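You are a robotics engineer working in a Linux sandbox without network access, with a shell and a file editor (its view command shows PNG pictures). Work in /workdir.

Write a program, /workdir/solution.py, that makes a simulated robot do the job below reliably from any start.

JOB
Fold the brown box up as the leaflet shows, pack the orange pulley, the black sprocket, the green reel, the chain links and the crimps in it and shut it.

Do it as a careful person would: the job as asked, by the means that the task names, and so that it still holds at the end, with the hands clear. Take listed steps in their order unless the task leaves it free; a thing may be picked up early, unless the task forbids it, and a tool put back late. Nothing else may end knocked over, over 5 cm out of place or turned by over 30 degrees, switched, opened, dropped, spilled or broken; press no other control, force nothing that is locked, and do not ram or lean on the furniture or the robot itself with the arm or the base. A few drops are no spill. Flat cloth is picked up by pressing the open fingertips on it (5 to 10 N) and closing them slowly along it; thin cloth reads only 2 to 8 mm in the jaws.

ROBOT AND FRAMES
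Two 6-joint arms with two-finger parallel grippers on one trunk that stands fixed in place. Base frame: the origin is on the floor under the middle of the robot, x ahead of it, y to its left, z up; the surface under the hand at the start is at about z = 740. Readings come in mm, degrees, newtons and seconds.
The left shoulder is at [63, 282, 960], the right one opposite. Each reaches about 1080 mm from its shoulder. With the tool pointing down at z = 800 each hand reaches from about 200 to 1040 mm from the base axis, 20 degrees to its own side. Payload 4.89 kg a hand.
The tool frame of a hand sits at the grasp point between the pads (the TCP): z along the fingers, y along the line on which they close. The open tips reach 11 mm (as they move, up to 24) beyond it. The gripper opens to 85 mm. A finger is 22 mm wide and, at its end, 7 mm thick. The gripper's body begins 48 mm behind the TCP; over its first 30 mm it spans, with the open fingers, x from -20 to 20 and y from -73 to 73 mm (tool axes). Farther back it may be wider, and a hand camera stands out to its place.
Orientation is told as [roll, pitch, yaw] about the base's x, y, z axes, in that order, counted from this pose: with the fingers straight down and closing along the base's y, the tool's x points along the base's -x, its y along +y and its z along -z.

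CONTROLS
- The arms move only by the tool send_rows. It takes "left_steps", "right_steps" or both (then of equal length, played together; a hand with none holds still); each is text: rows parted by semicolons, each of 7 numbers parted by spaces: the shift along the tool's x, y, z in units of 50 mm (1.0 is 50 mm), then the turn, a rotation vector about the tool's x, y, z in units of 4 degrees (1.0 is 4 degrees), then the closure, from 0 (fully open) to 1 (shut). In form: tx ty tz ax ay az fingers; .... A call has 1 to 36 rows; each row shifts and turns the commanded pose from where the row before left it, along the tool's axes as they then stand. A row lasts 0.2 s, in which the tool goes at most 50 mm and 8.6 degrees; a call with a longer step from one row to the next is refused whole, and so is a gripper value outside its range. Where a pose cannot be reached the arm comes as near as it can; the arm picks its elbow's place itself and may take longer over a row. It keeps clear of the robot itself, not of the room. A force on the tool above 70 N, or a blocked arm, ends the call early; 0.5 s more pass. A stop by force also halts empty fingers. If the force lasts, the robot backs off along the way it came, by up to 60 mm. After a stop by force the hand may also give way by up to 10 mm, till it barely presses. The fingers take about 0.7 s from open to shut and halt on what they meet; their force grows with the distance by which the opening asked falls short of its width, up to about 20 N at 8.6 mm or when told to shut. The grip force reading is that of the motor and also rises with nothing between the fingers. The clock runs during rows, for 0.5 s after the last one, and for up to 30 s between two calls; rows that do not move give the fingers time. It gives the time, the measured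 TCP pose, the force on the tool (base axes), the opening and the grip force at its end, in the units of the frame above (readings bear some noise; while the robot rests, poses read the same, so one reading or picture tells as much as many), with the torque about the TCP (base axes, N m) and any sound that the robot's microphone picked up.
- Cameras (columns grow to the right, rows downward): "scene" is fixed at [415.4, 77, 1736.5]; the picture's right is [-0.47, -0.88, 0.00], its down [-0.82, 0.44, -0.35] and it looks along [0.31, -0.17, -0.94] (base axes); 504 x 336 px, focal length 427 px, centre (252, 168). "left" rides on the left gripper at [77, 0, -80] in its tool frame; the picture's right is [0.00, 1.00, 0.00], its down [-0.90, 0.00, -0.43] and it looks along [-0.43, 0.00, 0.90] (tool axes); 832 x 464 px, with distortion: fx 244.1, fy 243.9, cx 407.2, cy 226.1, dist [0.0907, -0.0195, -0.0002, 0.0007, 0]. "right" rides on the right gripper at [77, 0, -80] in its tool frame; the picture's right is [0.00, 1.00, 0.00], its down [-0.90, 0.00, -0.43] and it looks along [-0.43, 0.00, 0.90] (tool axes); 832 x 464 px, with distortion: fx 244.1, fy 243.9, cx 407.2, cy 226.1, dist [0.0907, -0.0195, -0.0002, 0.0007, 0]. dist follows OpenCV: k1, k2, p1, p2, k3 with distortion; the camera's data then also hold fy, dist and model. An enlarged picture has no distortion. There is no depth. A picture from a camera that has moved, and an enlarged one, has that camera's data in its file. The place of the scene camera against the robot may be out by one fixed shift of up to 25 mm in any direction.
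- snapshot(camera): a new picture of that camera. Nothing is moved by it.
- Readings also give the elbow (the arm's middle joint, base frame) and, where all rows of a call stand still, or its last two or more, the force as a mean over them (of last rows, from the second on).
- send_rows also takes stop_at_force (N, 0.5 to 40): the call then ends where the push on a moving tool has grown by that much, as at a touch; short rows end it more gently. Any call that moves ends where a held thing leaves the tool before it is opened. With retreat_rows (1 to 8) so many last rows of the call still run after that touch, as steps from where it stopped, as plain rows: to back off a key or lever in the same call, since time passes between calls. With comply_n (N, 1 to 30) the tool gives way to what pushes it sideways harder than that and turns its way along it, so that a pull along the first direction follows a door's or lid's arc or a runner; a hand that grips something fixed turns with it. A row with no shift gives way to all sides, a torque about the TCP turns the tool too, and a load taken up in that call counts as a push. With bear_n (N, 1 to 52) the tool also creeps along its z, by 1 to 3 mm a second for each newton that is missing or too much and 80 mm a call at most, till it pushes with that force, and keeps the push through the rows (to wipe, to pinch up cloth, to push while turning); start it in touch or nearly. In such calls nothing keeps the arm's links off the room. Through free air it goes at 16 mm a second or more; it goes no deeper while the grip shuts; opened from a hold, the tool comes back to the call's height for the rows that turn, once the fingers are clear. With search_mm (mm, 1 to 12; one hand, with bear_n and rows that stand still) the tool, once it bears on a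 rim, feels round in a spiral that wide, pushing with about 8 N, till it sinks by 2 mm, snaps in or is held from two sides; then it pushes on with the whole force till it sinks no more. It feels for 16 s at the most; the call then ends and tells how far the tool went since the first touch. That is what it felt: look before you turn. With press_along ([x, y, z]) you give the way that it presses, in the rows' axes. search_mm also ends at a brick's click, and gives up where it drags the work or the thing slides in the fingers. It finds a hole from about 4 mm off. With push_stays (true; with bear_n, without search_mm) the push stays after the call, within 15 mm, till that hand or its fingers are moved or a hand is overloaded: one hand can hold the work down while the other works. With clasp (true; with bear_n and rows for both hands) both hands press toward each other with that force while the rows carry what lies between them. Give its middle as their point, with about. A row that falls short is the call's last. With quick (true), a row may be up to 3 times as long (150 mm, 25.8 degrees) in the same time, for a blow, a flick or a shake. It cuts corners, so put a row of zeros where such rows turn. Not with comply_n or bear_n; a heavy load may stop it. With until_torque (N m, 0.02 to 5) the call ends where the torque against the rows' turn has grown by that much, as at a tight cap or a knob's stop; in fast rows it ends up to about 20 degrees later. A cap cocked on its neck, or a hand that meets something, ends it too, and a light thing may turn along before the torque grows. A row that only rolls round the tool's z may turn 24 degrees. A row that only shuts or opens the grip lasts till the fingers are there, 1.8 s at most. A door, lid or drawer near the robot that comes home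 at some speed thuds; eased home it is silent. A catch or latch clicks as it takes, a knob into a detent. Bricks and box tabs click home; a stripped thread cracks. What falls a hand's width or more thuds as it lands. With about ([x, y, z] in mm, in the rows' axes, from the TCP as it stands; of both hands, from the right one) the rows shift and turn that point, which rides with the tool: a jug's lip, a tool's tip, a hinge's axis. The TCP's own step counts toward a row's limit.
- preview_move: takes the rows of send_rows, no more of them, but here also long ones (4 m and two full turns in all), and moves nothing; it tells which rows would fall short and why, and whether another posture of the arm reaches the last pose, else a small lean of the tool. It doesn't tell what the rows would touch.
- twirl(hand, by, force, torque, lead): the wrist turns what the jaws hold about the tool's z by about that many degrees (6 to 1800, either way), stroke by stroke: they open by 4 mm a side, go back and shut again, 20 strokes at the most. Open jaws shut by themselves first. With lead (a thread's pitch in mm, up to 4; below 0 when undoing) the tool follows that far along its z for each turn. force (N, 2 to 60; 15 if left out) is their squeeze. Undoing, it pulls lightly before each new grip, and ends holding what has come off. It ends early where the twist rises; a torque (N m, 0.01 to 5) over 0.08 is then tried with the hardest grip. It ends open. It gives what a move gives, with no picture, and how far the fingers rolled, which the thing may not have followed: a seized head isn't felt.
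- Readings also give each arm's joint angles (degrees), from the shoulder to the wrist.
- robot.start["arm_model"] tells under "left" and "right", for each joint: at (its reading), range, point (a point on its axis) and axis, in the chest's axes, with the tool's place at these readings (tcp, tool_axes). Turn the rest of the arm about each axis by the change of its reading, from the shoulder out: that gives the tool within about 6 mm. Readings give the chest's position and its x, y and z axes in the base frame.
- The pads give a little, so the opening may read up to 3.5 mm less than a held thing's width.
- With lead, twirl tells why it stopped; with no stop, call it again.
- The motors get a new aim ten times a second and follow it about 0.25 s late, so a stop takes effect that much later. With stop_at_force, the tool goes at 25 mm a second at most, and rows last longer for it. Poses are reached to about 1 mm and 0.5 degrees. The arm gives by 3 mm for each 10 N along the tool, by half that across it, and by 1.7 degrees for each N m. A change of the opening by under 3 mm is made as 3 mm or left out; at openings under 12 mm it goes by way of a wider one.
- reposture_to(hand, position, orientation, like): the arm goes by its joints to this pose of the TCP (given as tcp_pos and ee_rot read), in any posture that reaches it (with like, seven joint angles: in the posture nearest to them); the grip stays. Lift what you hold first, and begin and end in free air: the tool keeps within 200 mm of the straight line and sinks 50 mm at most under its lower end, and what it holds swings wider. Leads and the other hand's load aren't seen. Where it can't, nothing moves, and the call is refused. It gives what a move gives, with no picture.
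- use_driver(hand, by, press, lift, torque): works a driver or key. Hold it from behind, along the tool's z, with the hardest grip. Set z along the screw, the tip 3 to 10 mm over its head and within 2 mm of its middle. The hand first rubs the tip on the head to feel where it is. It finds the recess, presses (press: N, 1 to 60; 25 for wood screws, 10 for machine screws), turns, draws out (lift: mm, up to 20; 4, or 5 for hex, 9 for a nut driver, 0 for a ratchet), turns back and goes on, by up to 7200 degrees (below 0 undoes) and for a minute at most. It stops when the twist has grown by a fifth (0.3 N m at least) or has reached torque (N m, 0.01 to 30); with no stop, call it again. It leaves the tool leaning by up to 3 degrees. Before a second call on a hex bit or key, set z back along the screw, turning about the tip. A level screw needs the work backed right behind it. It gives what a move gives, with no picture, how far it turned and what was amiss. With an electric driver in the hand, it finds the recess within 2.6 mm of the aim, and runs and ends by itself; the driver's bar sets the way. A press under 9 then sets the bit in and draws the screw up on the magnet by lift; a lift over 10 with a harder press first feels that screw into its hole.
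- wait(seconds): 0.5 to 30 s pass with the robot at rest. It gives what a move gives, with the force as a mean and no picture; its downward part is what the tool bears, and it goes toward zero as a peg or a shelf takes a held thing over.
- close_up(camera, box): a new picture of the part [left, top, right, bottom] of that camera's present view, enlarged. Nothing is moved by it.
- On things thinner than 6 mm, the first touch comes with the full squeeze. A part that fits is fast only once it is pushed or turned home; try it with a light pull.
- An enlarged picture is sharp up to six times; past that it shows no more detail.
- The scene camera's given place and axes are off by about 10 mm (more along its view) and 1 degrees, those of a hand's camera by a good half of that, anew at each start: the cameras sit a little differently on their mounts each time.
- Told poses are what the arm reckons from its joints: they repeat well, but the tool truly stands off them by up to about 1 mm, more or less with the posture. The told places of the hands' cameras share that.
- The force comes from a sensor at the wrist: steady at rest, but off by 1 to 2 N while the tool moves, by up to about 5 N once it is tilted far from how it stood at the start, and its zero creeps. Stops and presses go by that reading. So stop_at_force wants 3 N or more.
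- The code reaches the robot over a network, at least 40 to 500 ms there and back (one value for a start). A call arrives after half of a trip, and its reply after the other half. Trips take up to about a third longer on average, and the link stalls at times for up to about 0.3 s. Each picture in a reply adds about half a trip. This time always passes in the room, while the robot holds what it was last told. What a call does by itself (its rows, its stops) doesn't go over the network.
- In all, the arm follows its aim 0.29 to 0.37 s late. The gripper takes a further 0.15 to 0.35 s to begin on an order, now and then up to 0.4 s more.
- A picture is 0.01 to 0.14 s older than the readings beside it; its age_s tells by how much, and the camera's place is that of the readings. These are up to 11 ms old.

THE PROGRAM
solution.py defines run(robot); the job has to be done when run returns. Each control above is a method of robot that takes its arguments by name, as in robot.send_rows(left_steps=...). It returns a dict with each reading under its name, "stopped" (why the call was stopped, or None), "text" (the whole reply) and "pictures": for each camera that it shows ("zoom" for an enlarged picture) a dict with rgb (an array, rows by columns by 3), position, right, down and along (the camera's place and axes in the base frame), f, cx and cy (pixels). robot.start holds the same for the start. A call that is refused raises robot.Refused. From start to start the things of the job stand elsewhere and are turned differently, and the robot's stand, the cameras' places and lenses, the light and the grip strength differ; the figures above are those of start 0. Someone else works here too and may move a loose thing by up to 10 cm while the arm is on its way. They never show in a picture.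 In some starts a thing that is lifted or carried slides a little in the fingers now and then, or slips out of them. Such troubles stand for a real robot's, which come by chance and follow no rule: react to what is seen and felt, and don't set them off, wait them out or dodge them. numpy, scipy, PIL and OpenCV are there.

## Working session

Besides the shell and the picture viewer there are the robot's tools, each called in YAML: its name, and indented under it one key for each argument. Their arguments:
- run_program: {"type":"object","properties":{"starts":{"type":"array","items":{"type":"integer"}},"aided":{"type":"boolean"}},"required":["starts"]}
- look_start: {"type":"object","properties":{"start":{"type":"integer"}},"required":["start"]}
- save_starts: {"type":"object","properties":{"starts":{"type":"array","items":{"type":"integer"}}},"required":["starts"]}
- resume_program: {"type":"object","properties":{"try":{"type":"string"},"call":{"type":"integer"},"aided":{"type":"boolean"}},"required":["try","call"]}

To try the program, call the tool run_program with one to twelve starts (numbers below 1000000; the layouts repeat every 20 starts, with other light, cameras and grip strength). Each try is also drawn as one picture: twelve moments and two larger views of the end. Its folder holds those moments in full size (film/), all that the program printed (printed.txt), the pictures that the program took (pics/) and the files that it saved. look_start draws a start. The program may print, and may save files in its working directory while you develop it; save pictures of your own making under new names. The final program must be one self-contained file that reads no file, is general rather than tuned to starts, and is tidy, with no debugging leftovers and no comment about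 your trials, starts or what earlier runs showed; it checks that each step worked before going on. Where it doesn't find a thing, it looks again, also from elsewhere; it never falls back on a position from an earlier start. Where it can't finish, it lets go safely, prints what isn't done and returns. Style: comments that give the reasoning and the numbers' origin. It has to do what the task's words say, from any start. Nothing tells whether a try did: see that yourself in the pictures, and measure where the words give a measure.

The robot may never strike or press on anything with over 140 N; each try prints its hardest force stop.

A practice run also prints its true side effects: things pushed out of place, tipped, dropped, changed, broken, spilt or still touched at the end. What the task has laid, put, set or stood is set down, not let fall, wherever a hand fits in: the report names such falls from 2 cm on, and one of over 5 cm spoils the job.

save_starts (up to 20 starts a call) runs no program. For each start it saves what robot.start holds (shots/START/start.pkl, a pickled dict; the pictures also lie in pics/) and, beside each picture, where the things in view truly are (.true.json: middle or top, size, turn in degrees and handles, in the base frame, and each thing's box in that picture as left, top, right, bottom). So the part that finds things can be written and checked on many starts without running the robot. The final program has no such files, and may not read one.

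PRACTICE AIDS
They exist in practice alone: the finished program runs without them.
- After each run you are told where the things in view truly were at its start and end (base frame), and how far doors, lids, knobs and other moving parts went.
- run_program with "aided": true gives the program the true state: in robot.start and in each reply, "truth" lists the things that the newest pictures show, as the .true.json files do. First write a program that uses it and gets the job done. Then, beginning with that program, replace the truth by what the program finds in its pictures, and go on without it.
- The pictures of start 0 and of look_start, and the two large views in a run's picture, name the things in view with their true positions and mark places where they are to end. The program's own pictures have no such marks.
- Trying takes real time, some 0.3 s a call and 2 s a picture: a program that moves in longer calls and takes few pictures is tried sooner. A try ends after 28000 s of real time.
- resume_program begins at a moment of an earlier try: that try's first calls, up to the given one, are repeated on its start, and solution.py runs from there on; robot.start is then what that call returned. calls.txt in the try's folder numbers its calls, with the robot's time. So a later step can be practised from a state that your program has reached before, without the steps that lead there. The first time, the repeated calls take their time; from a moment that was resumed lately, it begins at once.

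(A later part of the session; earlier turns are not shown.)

run_program:
  starts: [206,1060,1062,17,1029,1033,1001,5]
  aided: true

```text
start 206: the program ran to its end; ended at 881 s after 370 calls; force stops 0; side effects: none; picture: runs/079_start206/film.png
truly, at the start (base frame, mm): brown box middle [738.0, -181.0, 741.0], turned 173.0 degrees; orange pulley middle [665.0, 170.0, 758.0], turned -90.0 degrees; brown box inside top [738.0, -182.0, 743.0], turned 173.0 degrees; black sprocket middle [705.0, 90.0, 758.0], turned -90.0 degrees; green reel middle [750.0, 170.0, 759.0], turned -90.0 degrees; chain links middle [795.0, 90.0, 759.0], turned -90.0 degrees; crimps middle [840.0, 170.0, 759.0], turned -90.0 degrees; brown box right side middle [626.0, -167.0, 741.0], turned to 0.0 degrees (shut 90.0, open 0.0); brown box right back ear middle [614.0, -272.0, 741.0], turned to 0.0 degrees (shut 90.0, open 0.0); brown box back wall middle [726.0, -286.0, 741.0], turned to -0.0 degrees (shut 90.0, open 0.0); brown box right front ear middle [639.0, -61.0, 741.0], turned to -0.0 degrees (shut 90.0, open 0.0); brown box front wall middle [751.0, -76.0, 741.0], turned to -0.0 degrees (shut 90.0, open 0.0); brown box right lid wing middle [611.0, -376.0, 741.0], turned to 0.0 degrees (shut 90.0, open 0.0); brown box wall top middle [754.0, -48.0, 741.0], turned to -0.0 degrees (shut 90.0, open 0.0); brown box lid middle [714.0, -385.0, 741.0], turned to 0.0 degrees (shut 90.0, open 0.0); brown box inner wall middle [757.0, -22.0, 741.0], turned to 0.0 degrees (shut 90.0, open 0.0)
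truly, at the end (base frame, mm): brown box lid middle [633.0, -103.0, 786.0], turned to 92.0 degrees (shut 90.0, open 0.0); brown box wall top middle [634.0, -20.0, 790.0], turned to 81.1 degrees (shut 90.0, open 0.0); brown box right lid wing middle [548.0, -100.0, 768.0], turned to 87.8 degrees (shut 90.0, open 0.0); brown box right side middle [544.0, -98.0, 766.0], turned to 89.5 degrees (shut 90.0, open 0.0); brown box inner wall middle [634.0, -24.0, 767.0], turned to 97.9 degrees (shut 90.0, open 0.0); brown box lid flap middle [633.0, -27.0, 763.0], turned to 88.4 degrees (shut 90.0, open 0.0); brown box front wall middle [634.0, -17.0, 766.0], turned to 89.5 degrees (shut 90.0, open 0.0); brown box right back ear middle [570.0, -175.0, 766.0], turned to 92.1 degrees (shut 90.0, open 0.0); brown box back wall middle [632.0, -180.0, 766.0], turned to 90.5 degrees (shut 90.0, open 0.0); brown box left side middle [722.0, -99.0, 766.0], turned to 89.5 degrees (shut 90.0, open 0.0); goods board middle [750.0, 130.0, 745.0], turned -90.0 degrees; box leaflet middle [965.0, -124.0, 885.0], turned -89.0 degrees
truly, parts that move: brown box right side turns from 90 (shut) to 0 (open) degrees: 0 at the start, -0.5 to 139.5 on the way, 89.5 at the end; brown box right back ear turns from 90 (shut) to 0 (open) degrees: 0 at the start, -10.4 to 172 on the way, 92.1 at the end; brown box back wall turns from 90 (shut) to 0 (open) degrees: -0 at the start, -0.2 to 90.5 on the way, 90.5 at the end; brown box right front ear turns from 90 (shut) to 0 (open) degrees: -0 at the start, -10.4 to 163.4 on the way, 89.6 at the end; brown box front wall turns from 90 (shut) to 0 (open) degrees: -0 at the start, -0 to 90.7 on the way, 89.5 at the end; brown box right lid wing turns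 from 90 (shut) to 0 (open) degrees: 0 at the start, -3.2 to 111.2 on the way, 87.8 at the end; brown box wall top turns from 90 (shut) to 0 (open) degrees: -0 at the start, -0 to 81.3 on the way, 81.1 at the end; brown box lid turns from 90 (shut) to 0 (open) degrees: 0 at the start, -1.2 to 92 on the way, 92 at the end
9  0.1] nbe 99/92
  341 l (216, 0) [631.7 -99.5  -0.1] err [-0.3 -1.6 -0.1] 
    341 in spro(-49,-23,3) e2.2 reel(-2,-39,3) e2.4 link(27,29,3) e2.1 y-0 crim(-25,24,3) e2.9 y-1
  343 l (222, 0) [631.6 -99.6  -0.1] err [-0.4 -1.7 -0.1] 
    343 in spro(-50,-23,3) e2.2 reel(-2,-39,3) e2.5 link(27,28,3) e2.4 y-0 crim(-25,24,3) e3.0 y0
  345 l (171, 0) [631.6 -98.1  -0.2] err [-0.4 -0.2 -0.2] nbe 100/92
    345 in spro(-50,-24,3) e2.3 reel(-2,-40,3) e2.3 link(26,27,3) e2.2 y-2 crim(-27,22,3) e2.8 y-0
  347 l (127, 0) [631.6 -99.5   0.1] err [-0.4 -1.6  0.1] 
    347 in pull(47,-24,3) e2.3 spro(-50,-22,3) e1.9 reel(-2,-38,3) e2.0 link(27,28,3) e2.4 y0 crim(-25,25,3) e2.1 y-0
== shut_lid call 347 t 796
  349 l (187, 0) [632.4 -98.1  -0.1] err [ 0.4 -0.2 -0.1] 
  367 l (247, 0) [ 632.8 -100.2   -0.3] err [-0.2 -1.8  0.1] lid 88/92 nw 88/88 flap 88/88 nbe 98/92 bw 91/90
The box is folded, packed and shut.
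  370 end [ 632.8 -100.2   -0.3] err [-0.2 -1.8  0.1] nbe 98/92
calls 370 t 881.3 cpu 30

start 1060: the program ran to its end; ended at 893 s after 369 calls; force stops 0; side effects: none; picture: runs/079_start1060/film.png
truly, at the start (base frame, mm): brown box middle [753.0, -186.0, 741.0], turned 174.0 degrees; orange pulley middle [665.0, 170.0, 758.0], turned -90.0 degrees; brown box inside top [752.0, -187.0, 743.0], turned 174.0 degrees; black sprocket middle [705.0, 90.0, 758.0], turned -90.0 degrees; green reel middle [750.0, 170.0, 759.0], turned -90.0 degrees; chain links middle [795.0, 90.0, 759.0], turned -90.0 degrees; crimps middle [840.0, 170.0, 759.0], turned -90.0 degrees; brown box right side middle [640.0, -173.0, 741.0], turned to 0.0 degrees (shut 90.0, open 0.0); brown box right front ear middle [652.0, -67.0, 741.0], turned to -0.0 degrees (shut 90.0, open 0.0); brown box right back ear middle [629.0, -278.0, 741.0], turned to 0.0 degrees (shut 90.0, open 0.0); duster middle [824.0, 429.0, 760.0], its own corners [[754.0, 343.0, 741.0], [852.0, 386.0, 741.0], [919.0, 548.0, 758.0], [801.0, 362.0, 798.0]], 27% lying open; brown box front wall middle [764.0, -80.0, 741.0], turned to -0.0 degrees (shut 90.0, open 0.0); brown box wall top middle [767.0, -53.0, 741.0], turned to -0.0 degrees (shut 90.0, open 0.0); goods board middle [750.0, 130.0, 745.0], turned -90.0 degrees; brown box back wall middle [741.0, -291.0, 741.0], turned to -0.0 degrees (shut 90.0, open 0.0); brown box inner wall middle [770.0, -26.0, 741.0], turned to 0.0 degrees (shut 90.0, open 0.0)
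truly, at the end (base frame, mm): brown box lid middle [635.0, -101.0, 786.0], turned to 92.0 degrees (shut 90.0, open 0.0); brown box wall top middle [636.0, -18.0, 790.0], turned to 80.4 degrees (shut 90.0, open 0.0); brown box right lid wing middle [550.0, -99.0, 768.0], turned to 87.8 degrees (shut 90.0, open 0.0); brown box right side middle [546.0, -96.0, 766.0], turned to 89.5 degrees (shut 90.0, open 0.0); brown box inner wall middle [636.0, -22.0, 767.0], turned to 98.6 degrees (shut 90.0, open 0.0); brown box lid flap middle [636.0, -25.0, 763.0], turned to 88.3 degrees (shut 90.0, open 0.0); brown box front wall middle [636.0, -15.0, 766.0], turned to 89.5 degrees (shut 90.0, open 0.0); brown box right back ear middle [573.0, -174.0, 766.0], turned to 91.7 degrees (shut 90.0, open 0.0); brown box back wall middle [635.0, -178.0, 766.0], turned to 90.5 degrees (shut 90.0, open 0.0); brown box left side middle [724.0, -97.0, 766.0], turned to 89.5 degrees (shut 90.0, open 0.0); goods board middle [750.0, 130.0, 745.0], turned -90.0 degrees; box leaflet middle [966.0, -164.0, 885.0], turned -90.0 degrees
truly, parts that move: brown box right side turns from 90 (shut) to 0 (open) degrees: 0 at the start, -0.6 to 140.5 on the way, 89.5 at the end; brown box right front ear turns from 90 (shut) to 0 (open) degrees: -0 at the start, -12.6 to 164.8 on the way, 89.6 at the end; brown box right back ear turns from 90 (shut) to 0 (open) degrees: 0 at the start, -12.5 to 172 on the way, 91.7 at the end; brown box front wall turns from 90 (shut) to 0 (open) degrees: -0 at the start, -0 to 90.7 on the way, 89.5 at the end; brown box wall top turns from 90 (shut) to 0 (open) degrees: -0 at the start, -0 to 80.5 on the way, 80.4 at the end; brown box back wall turns from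 90 (shut) to 0 (open) degrees: -0 at the start, -0.1 to 90.5 on the way, 90.5 at the end; brown box inner wall turns from 90 (shut) to 0 (open) degrees: 0 at the start, 0 to 123.3 on the way, 98.6 at the end; brown box right lid wing turns from 90 (shut) to 0 (open) degrees: 0 at the start, -2 to 110.5 on the way, 87.8 at the end
634.3 -96.    0.5] err [ 0.3 -0.   0.5] nbe 83/92
  340 l (151, 0) [634.1 -96.2   0.2] err [ 0.1 -0.3  0.2] 
    340 in spro(-50,-23,3) e0.8 reel(-2,-36,3) e0.3 link(29,31,3) e1.3 y-1 crim(-30,31,3) e1.1 y0
  342 l (155, 0) [634.  -96.4   0.2] err [-0.  -0.5  0.2] 
    342 in spro(-50,-23,3) e1.1 reel(-2,-36,3) e0.7 link(30,31,3) e1.5 y-1 crim(-30,30,3) e1.2 y0
  344 l (145, 0) [633.8 -96.2   0.2] err [-0.2 -0.2  0.2] nbe 83/92
    344 in spro(-51,-24,3) e1.0 reel(-2,-37,3) e1.1 link(28,30,3) e1.6 y-1 crim(-31,28,3) e1.9 y-0
  346 l (126, 0) [634.7 -96.2   0.3] err [ 0.7 -0.3  0.3] 
    346 in pull(51,-25,3) e0.7 reel(-2,-36,3) e0.7 link(28,31,3) e1.0 y1 crim(-31,31,3) e1.1 y-0
== shut_lid call 346 t 807
  348 l (170, 0) [634.4 -95.7   0.3] err [0.5 0.1 0.3] 
  366 l (260, 0) [635.1 -97.   -0.1] err [ 0.  -0.2  0.5] lid 88/92 nw 88/88 flap 88/88 nbe 83/92
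The box is folded, packed and shut.
  369 end [635.1 -97.   -0.1] err [-0.1 -0.4  0.3] nbe 83/92 bw 91/90
calls 369 t 892.7 cpu 31

start 1062: the program ran to its end; ended at 904 s after 357 calls; force stops 0; side effects: none; picture: runs/079_start1062/film.png
truly, at the start (base frame, mm): brown box middle [828.0, -193.0, 741.0], turned -176.0 degrees; orange pulley middle [765.0, 170.0, 758.0], turned -90.0 degrees; brown box inside top [828.0, -194.0, 743.0], turned -176.0 degrees; black sprocket middle [805.0, 90.0, 758.0], turned -90.0 degrees; green reel middle [850.0, 170.0, 759.0], turned -90.0 degrees; chain links middle [895.0, 90.0, 759.0], turned -90.0 degrees; crimps middle [940.0, 170.0, 759.0], turned -90.0 degrees; brown box right back ear middle [723.0, -306.0, 741.0], turned to 0.0 degrees (shut 90.0, open 0.0); brown box right side middle [715.0, -201.0, 741.0], turned to 0.0 degrees (shut 90.0, open 0.0); brown box right lid wing middle [742.0, -409.0, 741.0], turned to 0.0 degrees (shut 90.0, open 0.0); brown box back wall middle [836.0, -298.0, 741.0], turned to -0.0 degrees (shut 90.0, open 0.0); brown box right front ear middle [707.0, -94.0, 741.0], turned to -0.0 degrees (shut 90.0, open 0.0); brown box lid middle [844.0, -398.0, 741.0], turned to 0.0 degrees (shut 90.0, open 0.0); brown box front wall middle [820.0, -87.0, 741.0], turned to -0.0 degrees (shut 90.0, open 0.0); brown box wall top middle [817.0, -60.0, 741.0], turned to -0.0 degrees (shut 90.0, open 0.0); brown box left back ear middle [949.0, -289.0, 741.0], turned to 0.0 degrees (shut 90.0, open 0.0)
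truly, at the end (base frame, mm): brown box lid middle [735.0, -107.0, 786.0], turned to 92.0 degrees (shut 90.0, open 0.0); brown box wall top middle [733.0, -24.0, 790.0], turned to 80.8 degrees (shut 90.0, open 0.0); brown box right lid wing middle [650.0, -107.0, 768.0], turned to 87.8 degrees (shut 90.0, open 0.0); brown box right side middle [646.0, -105.0, 766.0], turned to 89.6 degrees (shut 90.0, open 0.0); brown box inner wall middle [733.0, -28.0, 767.0], turned to 98.3 degrees (shut 90.0, open 0.0); brown box lid flap middle [733.0, -31.0, 763.0], turned to 88.4 degrees (shut 90.0, open 0.0); brown box front wall middle [733.0, -20.0, 766.0], turned to 89.5 degrees (shut 90.0, open 0.0); brown box right back ear middle [675.0, -180.0, 766.0], turned to 94.7 degrees (shut 90.0, open 0.0); brown box back wall middle [738.0, -184.0, 766.0], turned to 90.5 degrees (shut 90.0, open 0.0); brown box left side middle [824.0, -99.0, 766.0], turned to 89.6 degrees (shut 90.0, open 0.0); goods board middle [850.0, 130.0, 745.0], turned -90.0 degrees; box leaflet middle [1075.0, -184.0, 885.0], turned -89.0 degrees
truly, parts that move: brown box right back ear turns from 90 (shut) to 0 (open) degrees: 0 at the start, -10.8 to 172 on the way, 94.7 at the end; brown box right side turns from 90 (shut) to 0 (open) degrees: 0 at the start, -0.4 to 139.7 on the way, 89.6 at the end; brown box right lid wing turns from 90 (shut) to 0 (open) degrees: 0 at the start, 0 to 111.4 on the way, 87.8 at the end; brown box back wall turns from 90 (shut) to 0 (open) degrees: -0 at the start, -0.1 to 90.5 on the way, 90.5 at the end; brown box right front ear turns from 90 (shut) to 0 (open) degrees: -0 at the start, -10.8 to 163.2 on the way, 89.6 at the end; brown box lid turns from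 90 (shut) to 0 (open) degrees: 0 at the start, -2.8 to 92 on the way, 92 at the end; brown box front wall turns from 90 (shut) to 0 (open) degrees: -0 at the start, -0 to 90.5 on the way, 89.5 at the end; brown box wall top turns from 90 (shut) to 0 (open) degrees: -0 at the start, -0 to 97.3 on the way, 80.8 at the end
 2.5] err [0.  0.6 0.7] 
  312 l (151, 0) [ 733.7 -101.4    2.4] err [-0.4  0.4  0.6] 
    312 in pull(47,-24,3) e1.2 spro(-49,-22,3) e1.2 reel(1,-38,3) e1.8 link(29,31,3) e1.4 y-1
    314 out crim(219,264,10) e2.3 y-3
    317 out crim(218,264,10) e1.1 y1
  325 l (123, 0) [ 734.6 -102.     2.2] err [ 0.5 -0.2  0.4] nbe 87/95
  332 l (151, 0) [ 733.4 -101.3    2.4] err [-0.8  0.5  0.6] 
    332 in pull(47,-24,3) e1.2 spro(-49,-22,3) e1.2 reel(1,-38,3) e2.0 link(30,32,3) e1.6 y-2 crim(-28,31,3) e1.6 y-1
  334 l (151, 0) [ 733.5 -101.4    2.4] err [-0.6  0.5  0.6] 
    334 in pull(47,-24,3) e1.0 spro(-49,-22,3) e1.2 reel(1,-38,3) e1.9 link(30,31,3) e1.5 y-2 crim(-28,31,3) e1.6 y-1
== shut_lid call 334 t 815
  336 l (158, 0) [734.9 -99.9   1.8] err [0.7 2.  0.1] 
  354 l (282, 0) [ 735.6 -101.2    1.9] err [0.6 1.1 0.3] lid 88/92 nw 88/88 flap 88/88 nbe 83/95
The box is folded, packed and shut.
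  357 end [ 735.6 -101.2    1.9] err [0.4 1.  0. ] nbe 83/95 bw 92/90
calls 357 t 903.3 cpu 28

start 17: the program ran to its end; ended at 960 s after 369 calls; force stops 0; side effects: none; picture: runs/079_start17/film.png
truly, at the start (base frame, mm): brown box middle [713.0, -193.0, 741.0], turned 169.0 degrees; orange pulley middle [665.0, 170.0, 758.0], turned -90.0 degrees; brown box inside top [712.0, -195.0, 743.0], turned 169.0 degrees; black sprocket middle [705.0, 90.0, 758.0], turned -90.0 degrees; green reel middle [750.0, 170.0, 759.0], turned -90.0 degrees; chain links middle [795.0, 90.0, 759.0], turned -90.0 degrees; crimps middle [840.0, 170.0, 759.0], turned -90.0 degrees; brown box back wall middle [692.0, -297.0, 741.0], turned to -0.0 degrees (shut 90.0, open 0.0); brown box right back ear middle [582.0, -275.0, 741.0], turned to 0.0 degrees (shut 90.0, open 0.0); brown box right side middle [602.0, -171.0, 741.0], turned to 0.0 degrees (shut 90.0, open 0.0); duster middle [824.0, 429.0, 760.0], its own corners [[754.0, 343.0, 741.0], [852.0, 386.0, 741.0], [919.0, 548.0, 758.0], [801.0, 362.0, 798.0]], 27% lying open; brown box lid middle [673.0, -395.0, 741.0], turned to 0.0 degrees (shut 90.0, open 0.0); goods board middle [750.0, 130.0, 745.0], turned -90.0 degrees; brown box right lid wing middle [572.0, -379.0, 741.0], turned to 0.0 degrees (shut 90.0, open 0.0); brown box left back ear middle [803.0, -318.0, 741.0], turned to 0.0 degrees (shut 90.0, open 0.0); brown box left side middle [824.0, -214.0, 741.0], turned to 0.0 degrees (shut 90.0, open 0.0)
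truly, at the end (base frame, mm): brown box lid middle [634.0, -103.0, 786.0], turned to 91.9 degrees (shut 90.0, open 0.0); brown box wall top middle [635.0, -20.0, 790.0], turned to 80.5 degrees (shut 90.0, open 0.0); brown box right lid wing middle [549.0, -100.0, 768.0], turned to 87.8 degrees (shut 90.0, open 0.0); brown box right side middle [545.0, -98.0, 766.0], turned to 89.6 degrees (shut 90.0, open 0.0); brown box inner wall middle [635.0, -24.0, 767.0], turned to 98.5 degrees (shut 90.0, open 0.0); brown box lid flap middle [634.0, -27.0, 763.0], turned to 88.5 degrees (shut 90.0, open 0.0); brown box front wall middle [635.0, -17.0, 766.0], turned to 89.5 degrees (shut 90.0, open 0.0); brown box right back ear middle [571.0, -175.0, 766.0], turned to 93.1 degrees (shut 90.0, open 0.0); brown box back wall middle [633.0, -180.0, 766.0], turned to 90.6 degrees (shut 90.0, open 0.0); brown box left side middle [723.0, -99.0, 766.0], turned to 89.6 degrees (shut 90.0, open 0.0); goods board middle [750.0, 130.0, 745.0], turned -90.0 degrees; box leaflet middle [973.0, -178.0, 885.0], turned -92.0 degrees
truly, parts that move: brown box back wall turns from 90 (shut) to 0 (open) degrees: -0 at the start, -0.1 to 90.6 on the way, 90.6 at the end; brown box right back ear turns from 90 (shut) to 0 (open) degrees: 0 at the start, -9.5 to 172 on the way, 93.1 at the end; brown box right side turns from 90 (shut) to 0 (open) degrees: 0 at the start, -0.5 to 139.1 on the way, 89.6 at the end; brown box lid turns from 90 (shut) to 0 (open) degrees: 0 at the start, -2.8 to 91.9 on the way, 91.9 at the end; brown box right lid wing turns from 90 (shut) to 0 (open) degrees: 0 at the start, -3.8 to 112.4 on the way, 87.8 at the end; brown box left back ear turns from 90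 (shut) to 0 (open) degrees: 0 at the start, -11.6 to 172 on the way, 94.6 at the end; brown box left side turns from 90 (shut) to 0 (open) degrees: 0 at the start, 0 to 140.1 on the way, 89.6 at the end; brown box front wall turns from 90 (shut) to 0 (open) degrees: -0 at the start, -0 to 90.7 on the way, 89.5 at the end
,3) e0.6 spro(-50,-24,3) e0.5 reel(-3,-38,3) e0.3 link(29,31,3) e1.2 y-2
    325 out crim(210,270,10) e2.9 y-2
    328 out crim(207,268,10) e1.7 y0
  336 l (107, 0) [633.2 -99.   -0.2] err [ 0.2 -1.  -0.2] 
  343 l (154, 0) [632.6 -99.   -0.3] err [-0.4 -1.2 -0.3] 
    343 in pull(52,-25,3) e0.9 spro(-50,-24,3) e0.9 reel(-3,-39,3) e0.5 link(29,31,3) e1.6 y-2 crim(-28,30,3) e1.4 y-1
  345 l (154, 0) [632.5 -99.1  -0.3] err [-0.5 -1.2 -0.3] 
    345 in pull(52,-26,3) e1.1 spro(-50,-24,3) e1.1 reel(-4,-39,3) e0.7 link(29,31,3) e1.6 y-2 crim(-28,30,3) e1.3 y-1
== shut_lid call 345 t 869
  347 l (169, 0) [632.8 -98.5  -0.3] err [-0.1 -0.7 -0.2] 
   > 361 ['shut_lid:1588', 'bring_lid_down:1568'] stopped in row 3 (right hand): the held thing left the tool; the commanded pose is now the
  366 l (246, 0) [633.5 -99.4  -0.5] err [-0.7 -1.  -0.1] lid 88/92 nw 88/88 flap 88/88
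The box is folded, packed and shut.
  369 end [633.5 -99.4  -0.5] err [-0.5 -1.  -0. ] bw 91/91
calls 369 t 959.4 cpu 29

start 1029: the program ran to its end; ended at 936 s after 367 calls; force stops 0; side effects: none; picture: runs/079_start1029/film.png
truly, at the start (base frame, mm): brown box middle [647.0, -154.0, 741.0], turned 170.0 degrees; orange pulley middle [565.0, 220.0, 758.0], turned -90.0 degrees; brown box inside top [647.0, -156.0, 743.0], turned 170.0 degrees; black sprocket middle [605.0, 140.0, 758.0], turned -90.0 degrees; green reel middle [650.0, 220.0, 759.0], turned -90.0 degrees; chain links middle [695.0, 140.0, 759.0], turned -90.0 degrees; crimps middle [740.0, 220.0, 759.0], turned -90.0 degrees; duster middle [724.0, 479.0, 760.0], its own corners [[654.0, 393.0, 741.0], [752.0, 436.0, 741.0], [819.0, 598.0, 758.0], [701.0, 412.0, 798.0]], 27% lying open; brown box right side middle [536.0, -135.0, 741.0], turned to 0.0 degrees (shut 90.0, open 0.0); brown box right front ear middle [555.0, -29.0, 741.0], turned to -0.0 degrees (shut 90.0, open 0.0); brown box front wall middle [666.0, -50.0, 741.0], turned to -0.0 degrees (shut 90.0, open 0.0); brown box wall top middle [671.0, -23.0, 741.0], turned to -0.0 degrees (shut 90.0, open 0.0); goods board middle [650.0, 180.0, 745.0], turned -90.0 degrees; brown box right back ear middle [517.0, -238.0, 741.0], turned to 0.0 degrees (shut 90.0, open 0.0); brown box inner wall middle [675.0, 3.0, 741.0], turned to 0.0 degrees (shut 90.0, open 0.0); brown box back wall middle [628.0, -259.0, 741.0], turned to -0.0 degrees (shut 90.0, open 0.0)
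truly, at the end (base frame, mm): brown box lid middle [535.0, -54.0, 786.0], turned to 92.0 degrees (shut 90.0, open 0.0); brown box wall top middle [534.0, 29.0, 790.0], turned to 80.4 degrees (shut 90.0, open 0.0); brown box right lid wing middle [450.0, -53.0, 768.0], turned to 87.8 degrees (shut 90.0, open 0.0); brown box right side middle [446.0, -51.0, 766.0], turned to 89.6 degrees (shut 90.0, open 0.0); brown box inner wall middle [534.0, 25.0, 767.0], turned to 98.6 degrees (shut 90.0, open 0.0); brown box lid flap middle [534.0, 22.0, 763.0], turned to 88.3 degrees (shut 90.0, open 0.0); brown box front wall middle [533.0, 33.0, 766.0], turned to 89.5 degrees (shut 90.0, open 0.0); brown box right back ear middle [474.0, -127.0, 766.0], turned to 92.6 degrees (shut 90.0, open 0.0); brown box back wall middle [536.0, -131.0, 766.0], turned to 90.5 degrees (shut 90.0, open 0.0); brown box left side middle [624.0, -48.0, 766.0], turned to 89.6 degrees (shut 90.0, open 0.0); goods board middle [650.0, 180.0, 745.0], turned -90.0 degrees; box leaflet middle [876.0, -125.0, 885.0], turned -89.0 degrees
truly, parts that move: brown box right side turns from 90 (shut) to 0 (open) degrees: 0 at the start, -0.5 to 140.1 on the way, 89.6 at the end; brown box right front ear turns from 90 (shut) to 0 (open) degrees: -0 at the start, -11.6 to 165.1 on the way, 89.6 at the end; brown box front wall turns from 90 (shut) to 0 (open) degrees: -0 at the start, -0 to 90.6 on the way, 89.5 at the end; brown box wall top turns from 90 (shut) to 0 (open) degrees: -0 at the start, -0 to 80.5 on the way, 80.4 at the end; brown box right back ear turns from 90 (shut) to 0 (open) degrees: 0 at the start, -11.6 to 172 on the way, 92.6 at the end; brown box inner wall turns from 90 (shut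) to 0 (open) degrees: 0 at the start, 0 to 123.7 on the way, 98.6 at the end; brown box back wall turns from 90 (shut) to 0 (open) degrees: -0 at the start, -0.1 to 90.5 on the way, 90.5 at the end; brown box left side turns from 90 (shut) to 0 (open) degrees: 0 at the start, 0 to 140.5 on the way, 89.6 at the end
.8   1.6] err [-0.3 -0.2  0. ] 
  322 l (162, 0) [533.7 -49.    1.5] err [-0.4 -0.4 -0. ] 
    322 in pull(46,-24,3) e0.6 spro(-52,-24,3) e1.0 reel(-1,-38,3) e0.9 link(27,32,3) e0.3 y-1
    324 out crim(214,263,10) e0.9 y-1
    327 out crim(213,263,10) e0.9 y0
  335 l (134, 0) [533.9 -49.3   1.7] err [-0.1 -0.7  0.1] nbe 84/93
  342 l (155, 0) [533.  -49.1   1.6] err [-1.1 -0.5 -0. ] 
    342 in pull(47,-24,3) e0.8 spro(-51,-23,3) e0.9 reel(-0,-38,3) e1.2 link(28,32,3) e0.0 y-1 crim(-31,28,3) e0.3 y-0
  344 l (198, 0) [533.3 -49.    1.5] err [-0.7 -0.4 -0.1] 
    344 in pull(46,-24,3) e1.3 spro(-51,-24,3) e1.0 reel(-1,-38,3) e1.3 link(28,33,3) e0.2 y1 crim(-31,28,3) e0.3 y-1
== shut_lid call 344 t 847
  346 l (163, 0) [533.7 -48.6   1.4] err [-0.3  0.1 -0. ] 
  364 l (274, 0) [534.  -49.6   1.1] err [-0.9 -0.4 -0.2] lid 88/92 nw 88/88 flap 88/88 nbe 83/93
The box is folded, packed and shut.
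  367 end [534.  -49.6   1.1] err [-0.8 -0.2  0.1] nbe 83/93 bw 91/90
calls 367 t 935.6 cpu 28

start 1033: the program ran to its end; ended at 891 s after 356 calls; force stops 0; side effects: none; picture: runs/079_start1033/film.png
truly, at the start (base frame, mm): brown box middle [661.0, -192.0, 741.0], turned -173.0 degrees; orange pulley middle [615.0, 170.0, 758.0], turned -90.0 degrees; brown box inside top [661.0, -194.0, 743.0], turned -173.0 degrees; black sprocket middle [655.0, 90.0, 758.0], turned -90.0 degrees; green reel middle [700.0, 170.0, 759.0], turned -90.0 degrees; chain links middle [745.0, 90.0, 759.0], turned -90.0 degrees; crimps middle [790.0, 170.0, 759.0], turned -90.0 degrees; brown box back wall middle [674.0, -297.0, 741.0], turned to -0.0 degrees (shut 90.0, open 0.0); box leaflet middle [921.0, -172.0, 885.0], turned -89.0 degrees; brown box left side middle [774.0, -179.0, 741.0], turned to 0.0 degrees (shut 90.0, open 0.0); brown box left back ear middle [786.0, -284.0, 741.0], turned to 0.0 degrees (shut 90.0, open 0.0); brown box right side middle [549.0, -206.0, 741.0], turned to 0.0 degrees (shut 90.0, open 0.0); brown box right back ear middle [561.0, -310.0, 741.0], turned to 0.0 degrees (shut 90.0, open 0.0); brown box front wall middle [649.0, -87.0, 741.0], turned to -0.0 degrees (shut 90.0, open 0.0); brown box lid middle [685.0, -397.0, 741.0], turned to 0.0 degrees (shut 90.0, open 0.0); brown box wall top middle [646.0, -60.0, 741.0], turned to -0.0 degrees (shut 90.0, open 0.0)
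truly, at the end (base frame, mm): brown box lid middle [586.0, -102.0, 786.0], turned to 92.0 degrees (shut 90.0, open 0.0); brown box wall top middle [585.0, -19.0, 790.0], turned to 81.0 degrees (shut 90.0, open 0.0); brown box right lid wing middle [501.0, -101.0, 768.0], turned to 87.8 degrees (shut 90.0, open 0.0); brown box right side middle [497.0, -99.0, 766.0], turned to 89.5 degrees (shut 90.0, open 0.0); brown box inner wall middle [585.0, -23.0, 767.0], turned to 98.0 degrees (shut 90.0, open 0.0); brown box lid flap middle [585.0, -26.0, 763.0], turned to 88.3 degrees (shut 90.0, open 0.0); brown box front wall middle [585.0, -16.0, 766.0], turned to 89.5 degrees (shut 90.0, open 0.0); brown box right back ear middle [525.0, -176.0, 766.0], turned to 91.2 degrees (shut 90.0, open 0.0); brown box back wall middle [588.0, -179.0, 766.0], turned to 90.5 degrees (shut 90.0, open 0.0); brown box left side middle [676.0, -96.0, 766.0], turned to 89.6 degrees (shut 90.0, open 0.0); goods board middle [700.0, 130.0, 745.0], turned -90.0 degrees; box leaflet middle [921.0, -172.0, 885.0], turned -89.0 degrees
truly, parts that move: brown box back wall turns from 90 (shut) to 0 (open) degrees: -0 at the start, -0.1 to 90.5 on the way, 90.5 at the end; brown box left side turns from 90 (shut) to 0 (open) degrees: 0 at the start, 0 to 139.5 on the way, 89.6 at the end; brown box left back ear turns from 90 (shut) to 0 (open) degrees: 0 at the start, -10.4 to 172 on the way, 92.8 at the end; brown box right side turns from 90 (shut) to 0 (open) degrees: 0 at the start, -0.1 to 138.7 on the way, 89.5 at the end; brown box right back ear turns from 90 (shut) to 0 (open) degrees: 0 at the start, -8.7 to 172 on the way, 91.2 at the end; brown box front wall turns from 90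 (shut) to 0 (open) degrees: -0 at the start, -0 to 90.5 on the way, 89.5 at the end; brown box lid turns from 90 (shut) to 0 (open) degrees: 0 at the start, -3.8 to 92 on the way, 92 at the end; brown box wall top turns from 90 (shut) to 0 (open) degrees: -0 at the start, -0 to 97.9 on the way, 81 at the end
63,10) e1.3 y0
  304 l (81, 0) [585.9 -96.    1. ] err [0.8 0.6 0.1] 
  311 l (153, 0) [584.6 -96.1   0.9] err [-0.5  0.6 -0. ] 
    311 in pull(51,-25,3) e0.2 spro(-50,-22,3) e0.5 reel(-0,-36,3) e0.7 link(31,32,3) e1.2 y-1
    313 out crim(211,264,10) e2.3 y-4
    316 out crim(210,263,10) e0.9 y1
  324 l (117, 0) [584.9 -96.5   1. ] err [-0.2  0.1  0.1] 
  331 l (154, 0) [584.3 -96.1   0.9] err [-0.8  0.5 -0. ] 
    331 in pull(51,-25,3) e0.1 spro(-50,-22,3) e0.7 reel(0,-36,3) e0.5 link(32,32,3) e1.2 y-1 crim(-29,31,3) e1.6 y-1
  333 l (155, 0) [584.2 -96.    0.9] err [-0.8  0.7  0. ] 
    333 in pull(52,-25,3) e0.3 spro(-50,-22,3) e0.6 reel(-0,-36,3) e0.9 link(32,32,3) e1.5 y-1 crim(-28,31,3) e1.9 y-1
== shut_lid call 333 t 804
  335 l (165, 0) [585.8 -95.3   0.9] err [0.8 1.5 0.1] 
  353 l (259, 0) [586.5 -96.7   1. ] err [0.4 0.7 0.1] lid 88/92 nw 88/88 flap 88/88
The box is folded, packed and shut.
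  356 end [586.5 -96.7   1. ] err [0.3 0.7 0. ] bw 91/90
calls 356 t 890.8 cpu 27

start 1001: the program ran to its end; ended at 988 s after 365 calls; force stops 0; side effects: none; picture: runs/079_start1001/film.png
truly, at the start (base frame, mm): brown box middle [740.0, -181.0, 741.0], turned 167.0 degrees; orange pulley middle [665.0, 170.0, 758.0], turned -90.0 degrees; brown box inside top [740.0, -182.0, 743.0], turned 167.0 degrees; black sprocket middle [705.0, 90.0, 758.0], turned -90.0 degrees; green reel middle [750.0, 170.0, 759.0], turned -90.0 degrees; chain links middle [795.0, 90.0, 759.0], turned -90.0 degrees; crimps middle [840.0, 170.0, 759.0], turned -90.0 degrees; brown box right side middle [630.0, -155.0, 741.0], turned to 0.0 degrees (shut 90.0, open 0.0); brown box right back ear middle [606.0, -258.0, 741.0], turned to 0.0 degrees (shut 90.0, open 0.0); brown box right front ear middle [655.0, -51.0, 741.0], turned to -0.0 degrees (shut 90.0, open 0.0); duster middle [824.0, 429.0, 760.0], its own corners [[754.0, 343.0, 741.0], [852.0, 386.0, 741.0], [919.0, 548.0, 758.0], [801.0, 362.0, 798.0]], 27% lying open; goods board middle [750.0, 130.0, 745.0], turned -90.0 degrees; brown box right lid wing middle [592.0, -361.0, 741.0], turned to 0.0 degrees (shut 90.0, open 0.0); brown box back wall middle [716.0, -284.0, 741.0], turned to -0.0 degrees (shut 90.0, open 0.0); brown box front wall middle [764.0, -78.0, 741.0], turned to -0.0 degrees (shut 90.0, open 0.0); brown box wall top middle [771.0, -51.0, 741.0], turned to -0.0 degrees (shut 90.0, open 0.0)
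truly, at the end (base frame, mm): brown box lid middle [634.0, -106.0, 786.0], turned to 92.0 degrees (shut 90.0, open 0.0); brown box wall top middle [634.0, -23.0, 790.0], turned to 85.7 degrees (shut 90.0, open 0.0); brown box right lid wing middle [549.0, -104.0, 768.0], turned to 87.8 degrees (shut 90.0, open 0.0); brown box right side middle [545.0, -101.0, 766.0], turned to 89.6 degrees (shut 90.0, open 0.0); brown box inner wall middle [634.0, -27.0, 766.0], turned to 93.4 degrees (shut 90.0, open 0.0); brown box lid flap middle [634.0, -30.0, 763.0], turned to 88.3 degrees (shut 90.0, open 0.0); brown box front wall middle [634.0, -19.0, 766.0], turned to 89.4 degrees (shut 90.0, open 0.0); brown box right back ear middle [572.0, -178.0, 766.0], turned to 93.1 degrees (shut 90.0, open 0.0); brown box back wall middle [635.0, -183.0, 766.0], turned to 90.5 degrees (shut 90.0, open 0.0); brown box left side middle [724.0, -101.0, 766.0], turned to 89.6 degrees (shut 90.0, open 0.0); goods board middle [750.0, 130.0, 745.0], turned -90.0 degrees; box leaflet middle [971.0, -152.0, 885.0], turned -90.0 degrees
truly, parts that move: brown box right side turns from 90 (shut) to 0 (open) degrees: 0 at the start, -0.2 to 139.3 on the way, 89.6 at the end; brown box right back ear turns from 90 (shut) to 0 (open) degrees: 0 at the start, -9.9 to 172 on the way, 93.1 at the end; brown box right front ear turns from 90 (shut) to 0 (open) degrees: -0 at the start, -9.9 to 162.7 on the way, 89.6 at the end; brown box right lid wing turns from 90 (shut) to 0 (open) degrees: 0 at the start, -3.3 to 111.6 on the way, 87.8 at the end; brown box back wall turns from 90 (shut) to 0 (open) degrees: -0 at the start, -0.1 to 90.5 on the way, 90.5 at the end; brown box front wall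 turns from 90 (shut) to 0 (open) degrees: -0 at the start, -0 to 90.2 on the way, 89.4 at the end; brown box wall top turns from 90 (shut) to 0 (open) degrees: -0 at the start, -0 to 97.9 on the way, 85.7 at the end; brown box lid turns from 90 (shut) to 0 (open) degrees: 0 at the start, -1.1 to 92 on the way, 92 at the end
.5 -0.2  0.1] 
  320 l (173, 0) [ 634.  -101.3    0.6] err [ 1.  -1.2 -0.1] 
    320 in pull(46,-25,3) e1.0 spro(-50,-24,3) e0.8 reel(-0,-38,3) e1.1 link(28,31,3) e1.2 y1
    322 out crim(212,269,10) e3.1 y-1
    325 out crim(209,269,10) e0.4 y-0
  333 l (96, 0) [ 634.  -102.6    0.7] err [ 1.  -2.4  0.1] nbe 83/93
  340 l (183, 0) [ 634.3 -101.1    0.5] err [ 1.3 -1.  -0.2] 
    340 in pull(46,-25,3) e0.8 spro(-50,-24,3) e0.9 reel(-1,-38,3) e1.1 link(28,31,3) e1.4 y-2 crim(-28,28,3) e2.4 y-0
  342 l (153, 0) [ 633.5 -101.5    0.7] err [ 0.5 -1.3  0. ] 
    342 in pull(47,-25,3) e0.8 spro(-49,-24,3) e1.0 reel(0,-38,3) e1.5 link(29,31,3) e1.6 y-2 crim(-27,28,3) e2.4 y-0
== shut_lid call 342 t 898
  344 l (173, 0) [633.9 -99.4   0.4] err [ 0.8  0.8 -0.3] 
  362 l (274, 0) [ 635.  -102.5    0. ] err [ 1.1 -1.3  0.1] lid 88/92 nw 88/88 flap 88/88 nbe 83/93
The box is folded, packed and shut.
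  365 end [ 635.  -102.5    0. ] err [ 0.8 -1.3 -0.1] nbe 83/93 bw 91/90
calls 365 t 987.4 cpu 29

start 5: the program ran to its end; ended at 916 s after 355 calls; force stops 0; side effects: none; picture: runs/079_start5/film.png
truly, at the start (base frame, mm): brown box middle [719.0, -168.0, 741.0], turned 178.0 degrees; orange pulley middle [665.0, 170.0, 758.0], turned -90.0 degrees; brown box inside top [719.0, -170.0, 743.0], turned 178.0 degrees; black sprocket middle [705.0, 90.0, 758.0], turned -90.0 degrees; green reel middle [750.0, 170.0, 759.0], turned -90.0 degrees; chain links middle [795.0, 90.0, 759.0], turned -90.0 degrees; crimps middle [840.0, 170.0, 759.0], turned -90.0 degrees; brown box back wall middle [715.0, -274.0, 741.0], turned to -0.0 degrees (shut 90.0, open 0.0); brown box right back ear middle [602.0, -270.0, 741.0], turned to 0.0 degrees (shut 90.0, open 0.0); brown box lid middle [712.0, -374.0, 741.0], turned to 0.0 degrees (shut 90.0, open 0.0); brown box left back ear middle [828.0, -277.0, 741.0], turned to 0.0 degrees (shut 90.0, open 0.0); brown box right side middle [606.0, -164.0, 741.0], turned to 0.0 degrees (shut 90.0, open 0.0); brown box right lid wing middle [609.0, -374.0, 741.0], turned to 0.0 degrees (shut 90.0, open 0.0); brown box left side middle [832.0, -172.0, 741.0], turned to 0.0 degrees (shut 90.0, open 0.0); box leaflet middle [971.0, -199.0, 885.0], turned -88.0 degrees; brown box left lid wing middle [815.0, -381.0, 741.0], turned to 0.0 degrees (shut 90.0, open 0.0)
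truly, at the end (base frame, mm): brown box lid middle [636.0, -105.0, 786.0], turned to 92.0 degrees (shut 90.0, open 0.0); brown box wall top middle [635.0, -22.0, 790.0], turned to 80.6 degrees (shut 90.0, open 0.0); brown box right lid wing middle [551.0, -104.0, 768.0], turned to 87.8 degrees (shut 90.0, open 0.0); brown box right side middle [547.0, -101.0, 766.0], turned to 89.5 degrees (shut 90.0, open 0.0); brown box inner wall middle [635.0, -26.0, 767.0], turned to 98.4 degrees (shut 90.0, open 0.0); brown box lid flap middle [635.0, -29.0, 763.0], turned to 88.3 degrees (shut 90.0, open 0.0); brown box front wall middle [635.0, -19.0, 766.0], turned to 89.5 degrees (shut 90.0, open 0.0); brown box right back ear middle [574.0, -178.0, 766.0], turned to 91.7 degrees (shut 90.0, open 0.0); brown box back wall middle [636.0, -182.0, 766.0], turned to 90.4 degrees (shut 90.0, open 0.0); brown box left side middle [725.0, -100.0, 766.0], turned to 89.6 degrees (shut 90.0, open 0.0); goods board middle [750.0, 130.0, 745.0], turned -90.0 degrees; box leaflet middle [971.0, -199.0, 885.0], turned -88.0 degrees
truly, parts that move: brown box back wall turns from 90 (shut) to 0 (open) degrees: -0 at the start, -0.1 to 90.4 on the way, 90.4 at the end; brown box right back ear turns from 90 (shut) to 0 (open) degrees: 0 at the start, -9.2 to 172 on the way, 91.7 at the end; brown box lid turns from 90 (shut) to 0 (open) degrees: 0 at the start, -3.7 to 92 on the way, 92 at the end; brown box left back ear turns from 90 (shut) to 0 (open) degrees: 0 at the start, -10.2 to 172 on the way, 92.6 at the end; brown box right side turns from 90 (shut) to 0 (open) degrees: 0 at the start, -0.5 to 138.9 on the way, 89.5 at the end; brown box right lid wing turns from 90 (shut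) to 0 (open) degrees: 0 at the start, 0 to 110.5 on the way, 87.8 at the end; brown box left side turns from 90 (shut) to 0 (open) degrees: 0 at the start, 0 to 139.4 on the way, 89.6 at the end; brown box left lid wing turns from 90 (shut) to 0 (open) degrees: 0 at the start, 0 to 147.5 on the way, 87.8 at the end
 -101.2    0.7] err [-0.1 -1.3  0.1] 
  310 l (150, 0) [ 634.1 -101.2    0.7] err [-0.8 -1.4  0.1] 
    310 in pull(47,-24,3) e1.2 spro(-50,-23,3) e0.9 reel(-1,-38,3) e0.8 link(29,31,3) e0.6 y-1
    312 out crim(211,268,10) e1.8 y-2
    315 out crim(210,267,10) e1.8 y-0
  323 l (125, 0) [ 634.7 -101.5    0.8] err [-0.3 -1.5  0.1] 
  330 l (153, 0) [ 634.2 -101.1    0.7] err [-0.8 -1.2  0.1] 
    330 in pull(48,-24,3) e1.2 spro(-50,-23,3) e0.7 reel(-1,-38,3) e0.7 link(29,31,3) e0.5 y-1 crim(-29,30,3) e1.1 y-1
  332 l (151, 0) [ 634.2 -101.1    0.7] err [-0.8 -1.2  0.1] 
    332 in pull(48,-23,3) e1.0 spro(-50,-23,3) e0.7 reel(-1,-38,3) e0.8 link(29,31,3) e0.3 y-1 crim(-29,30,3) e1.1 y-1
== shut_lid call 332 t 825
  334 l (165, 0) [ 635.2 -100.6    0.6] err [ 0.2 -0.8  0. ] 
  352 l (281, 0) [ 635.5 -102.     0.4] err [-0.4 -1.3 -0. ] lid 88/92 nw 88/88 flap 88/88
The box is folded, packed and shut.
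  355 end [ 635.5 -102.     0.4] err [-0.3 -1.4  0.1] bw 91/90
calls 355 t 915.1 cpu 28
```

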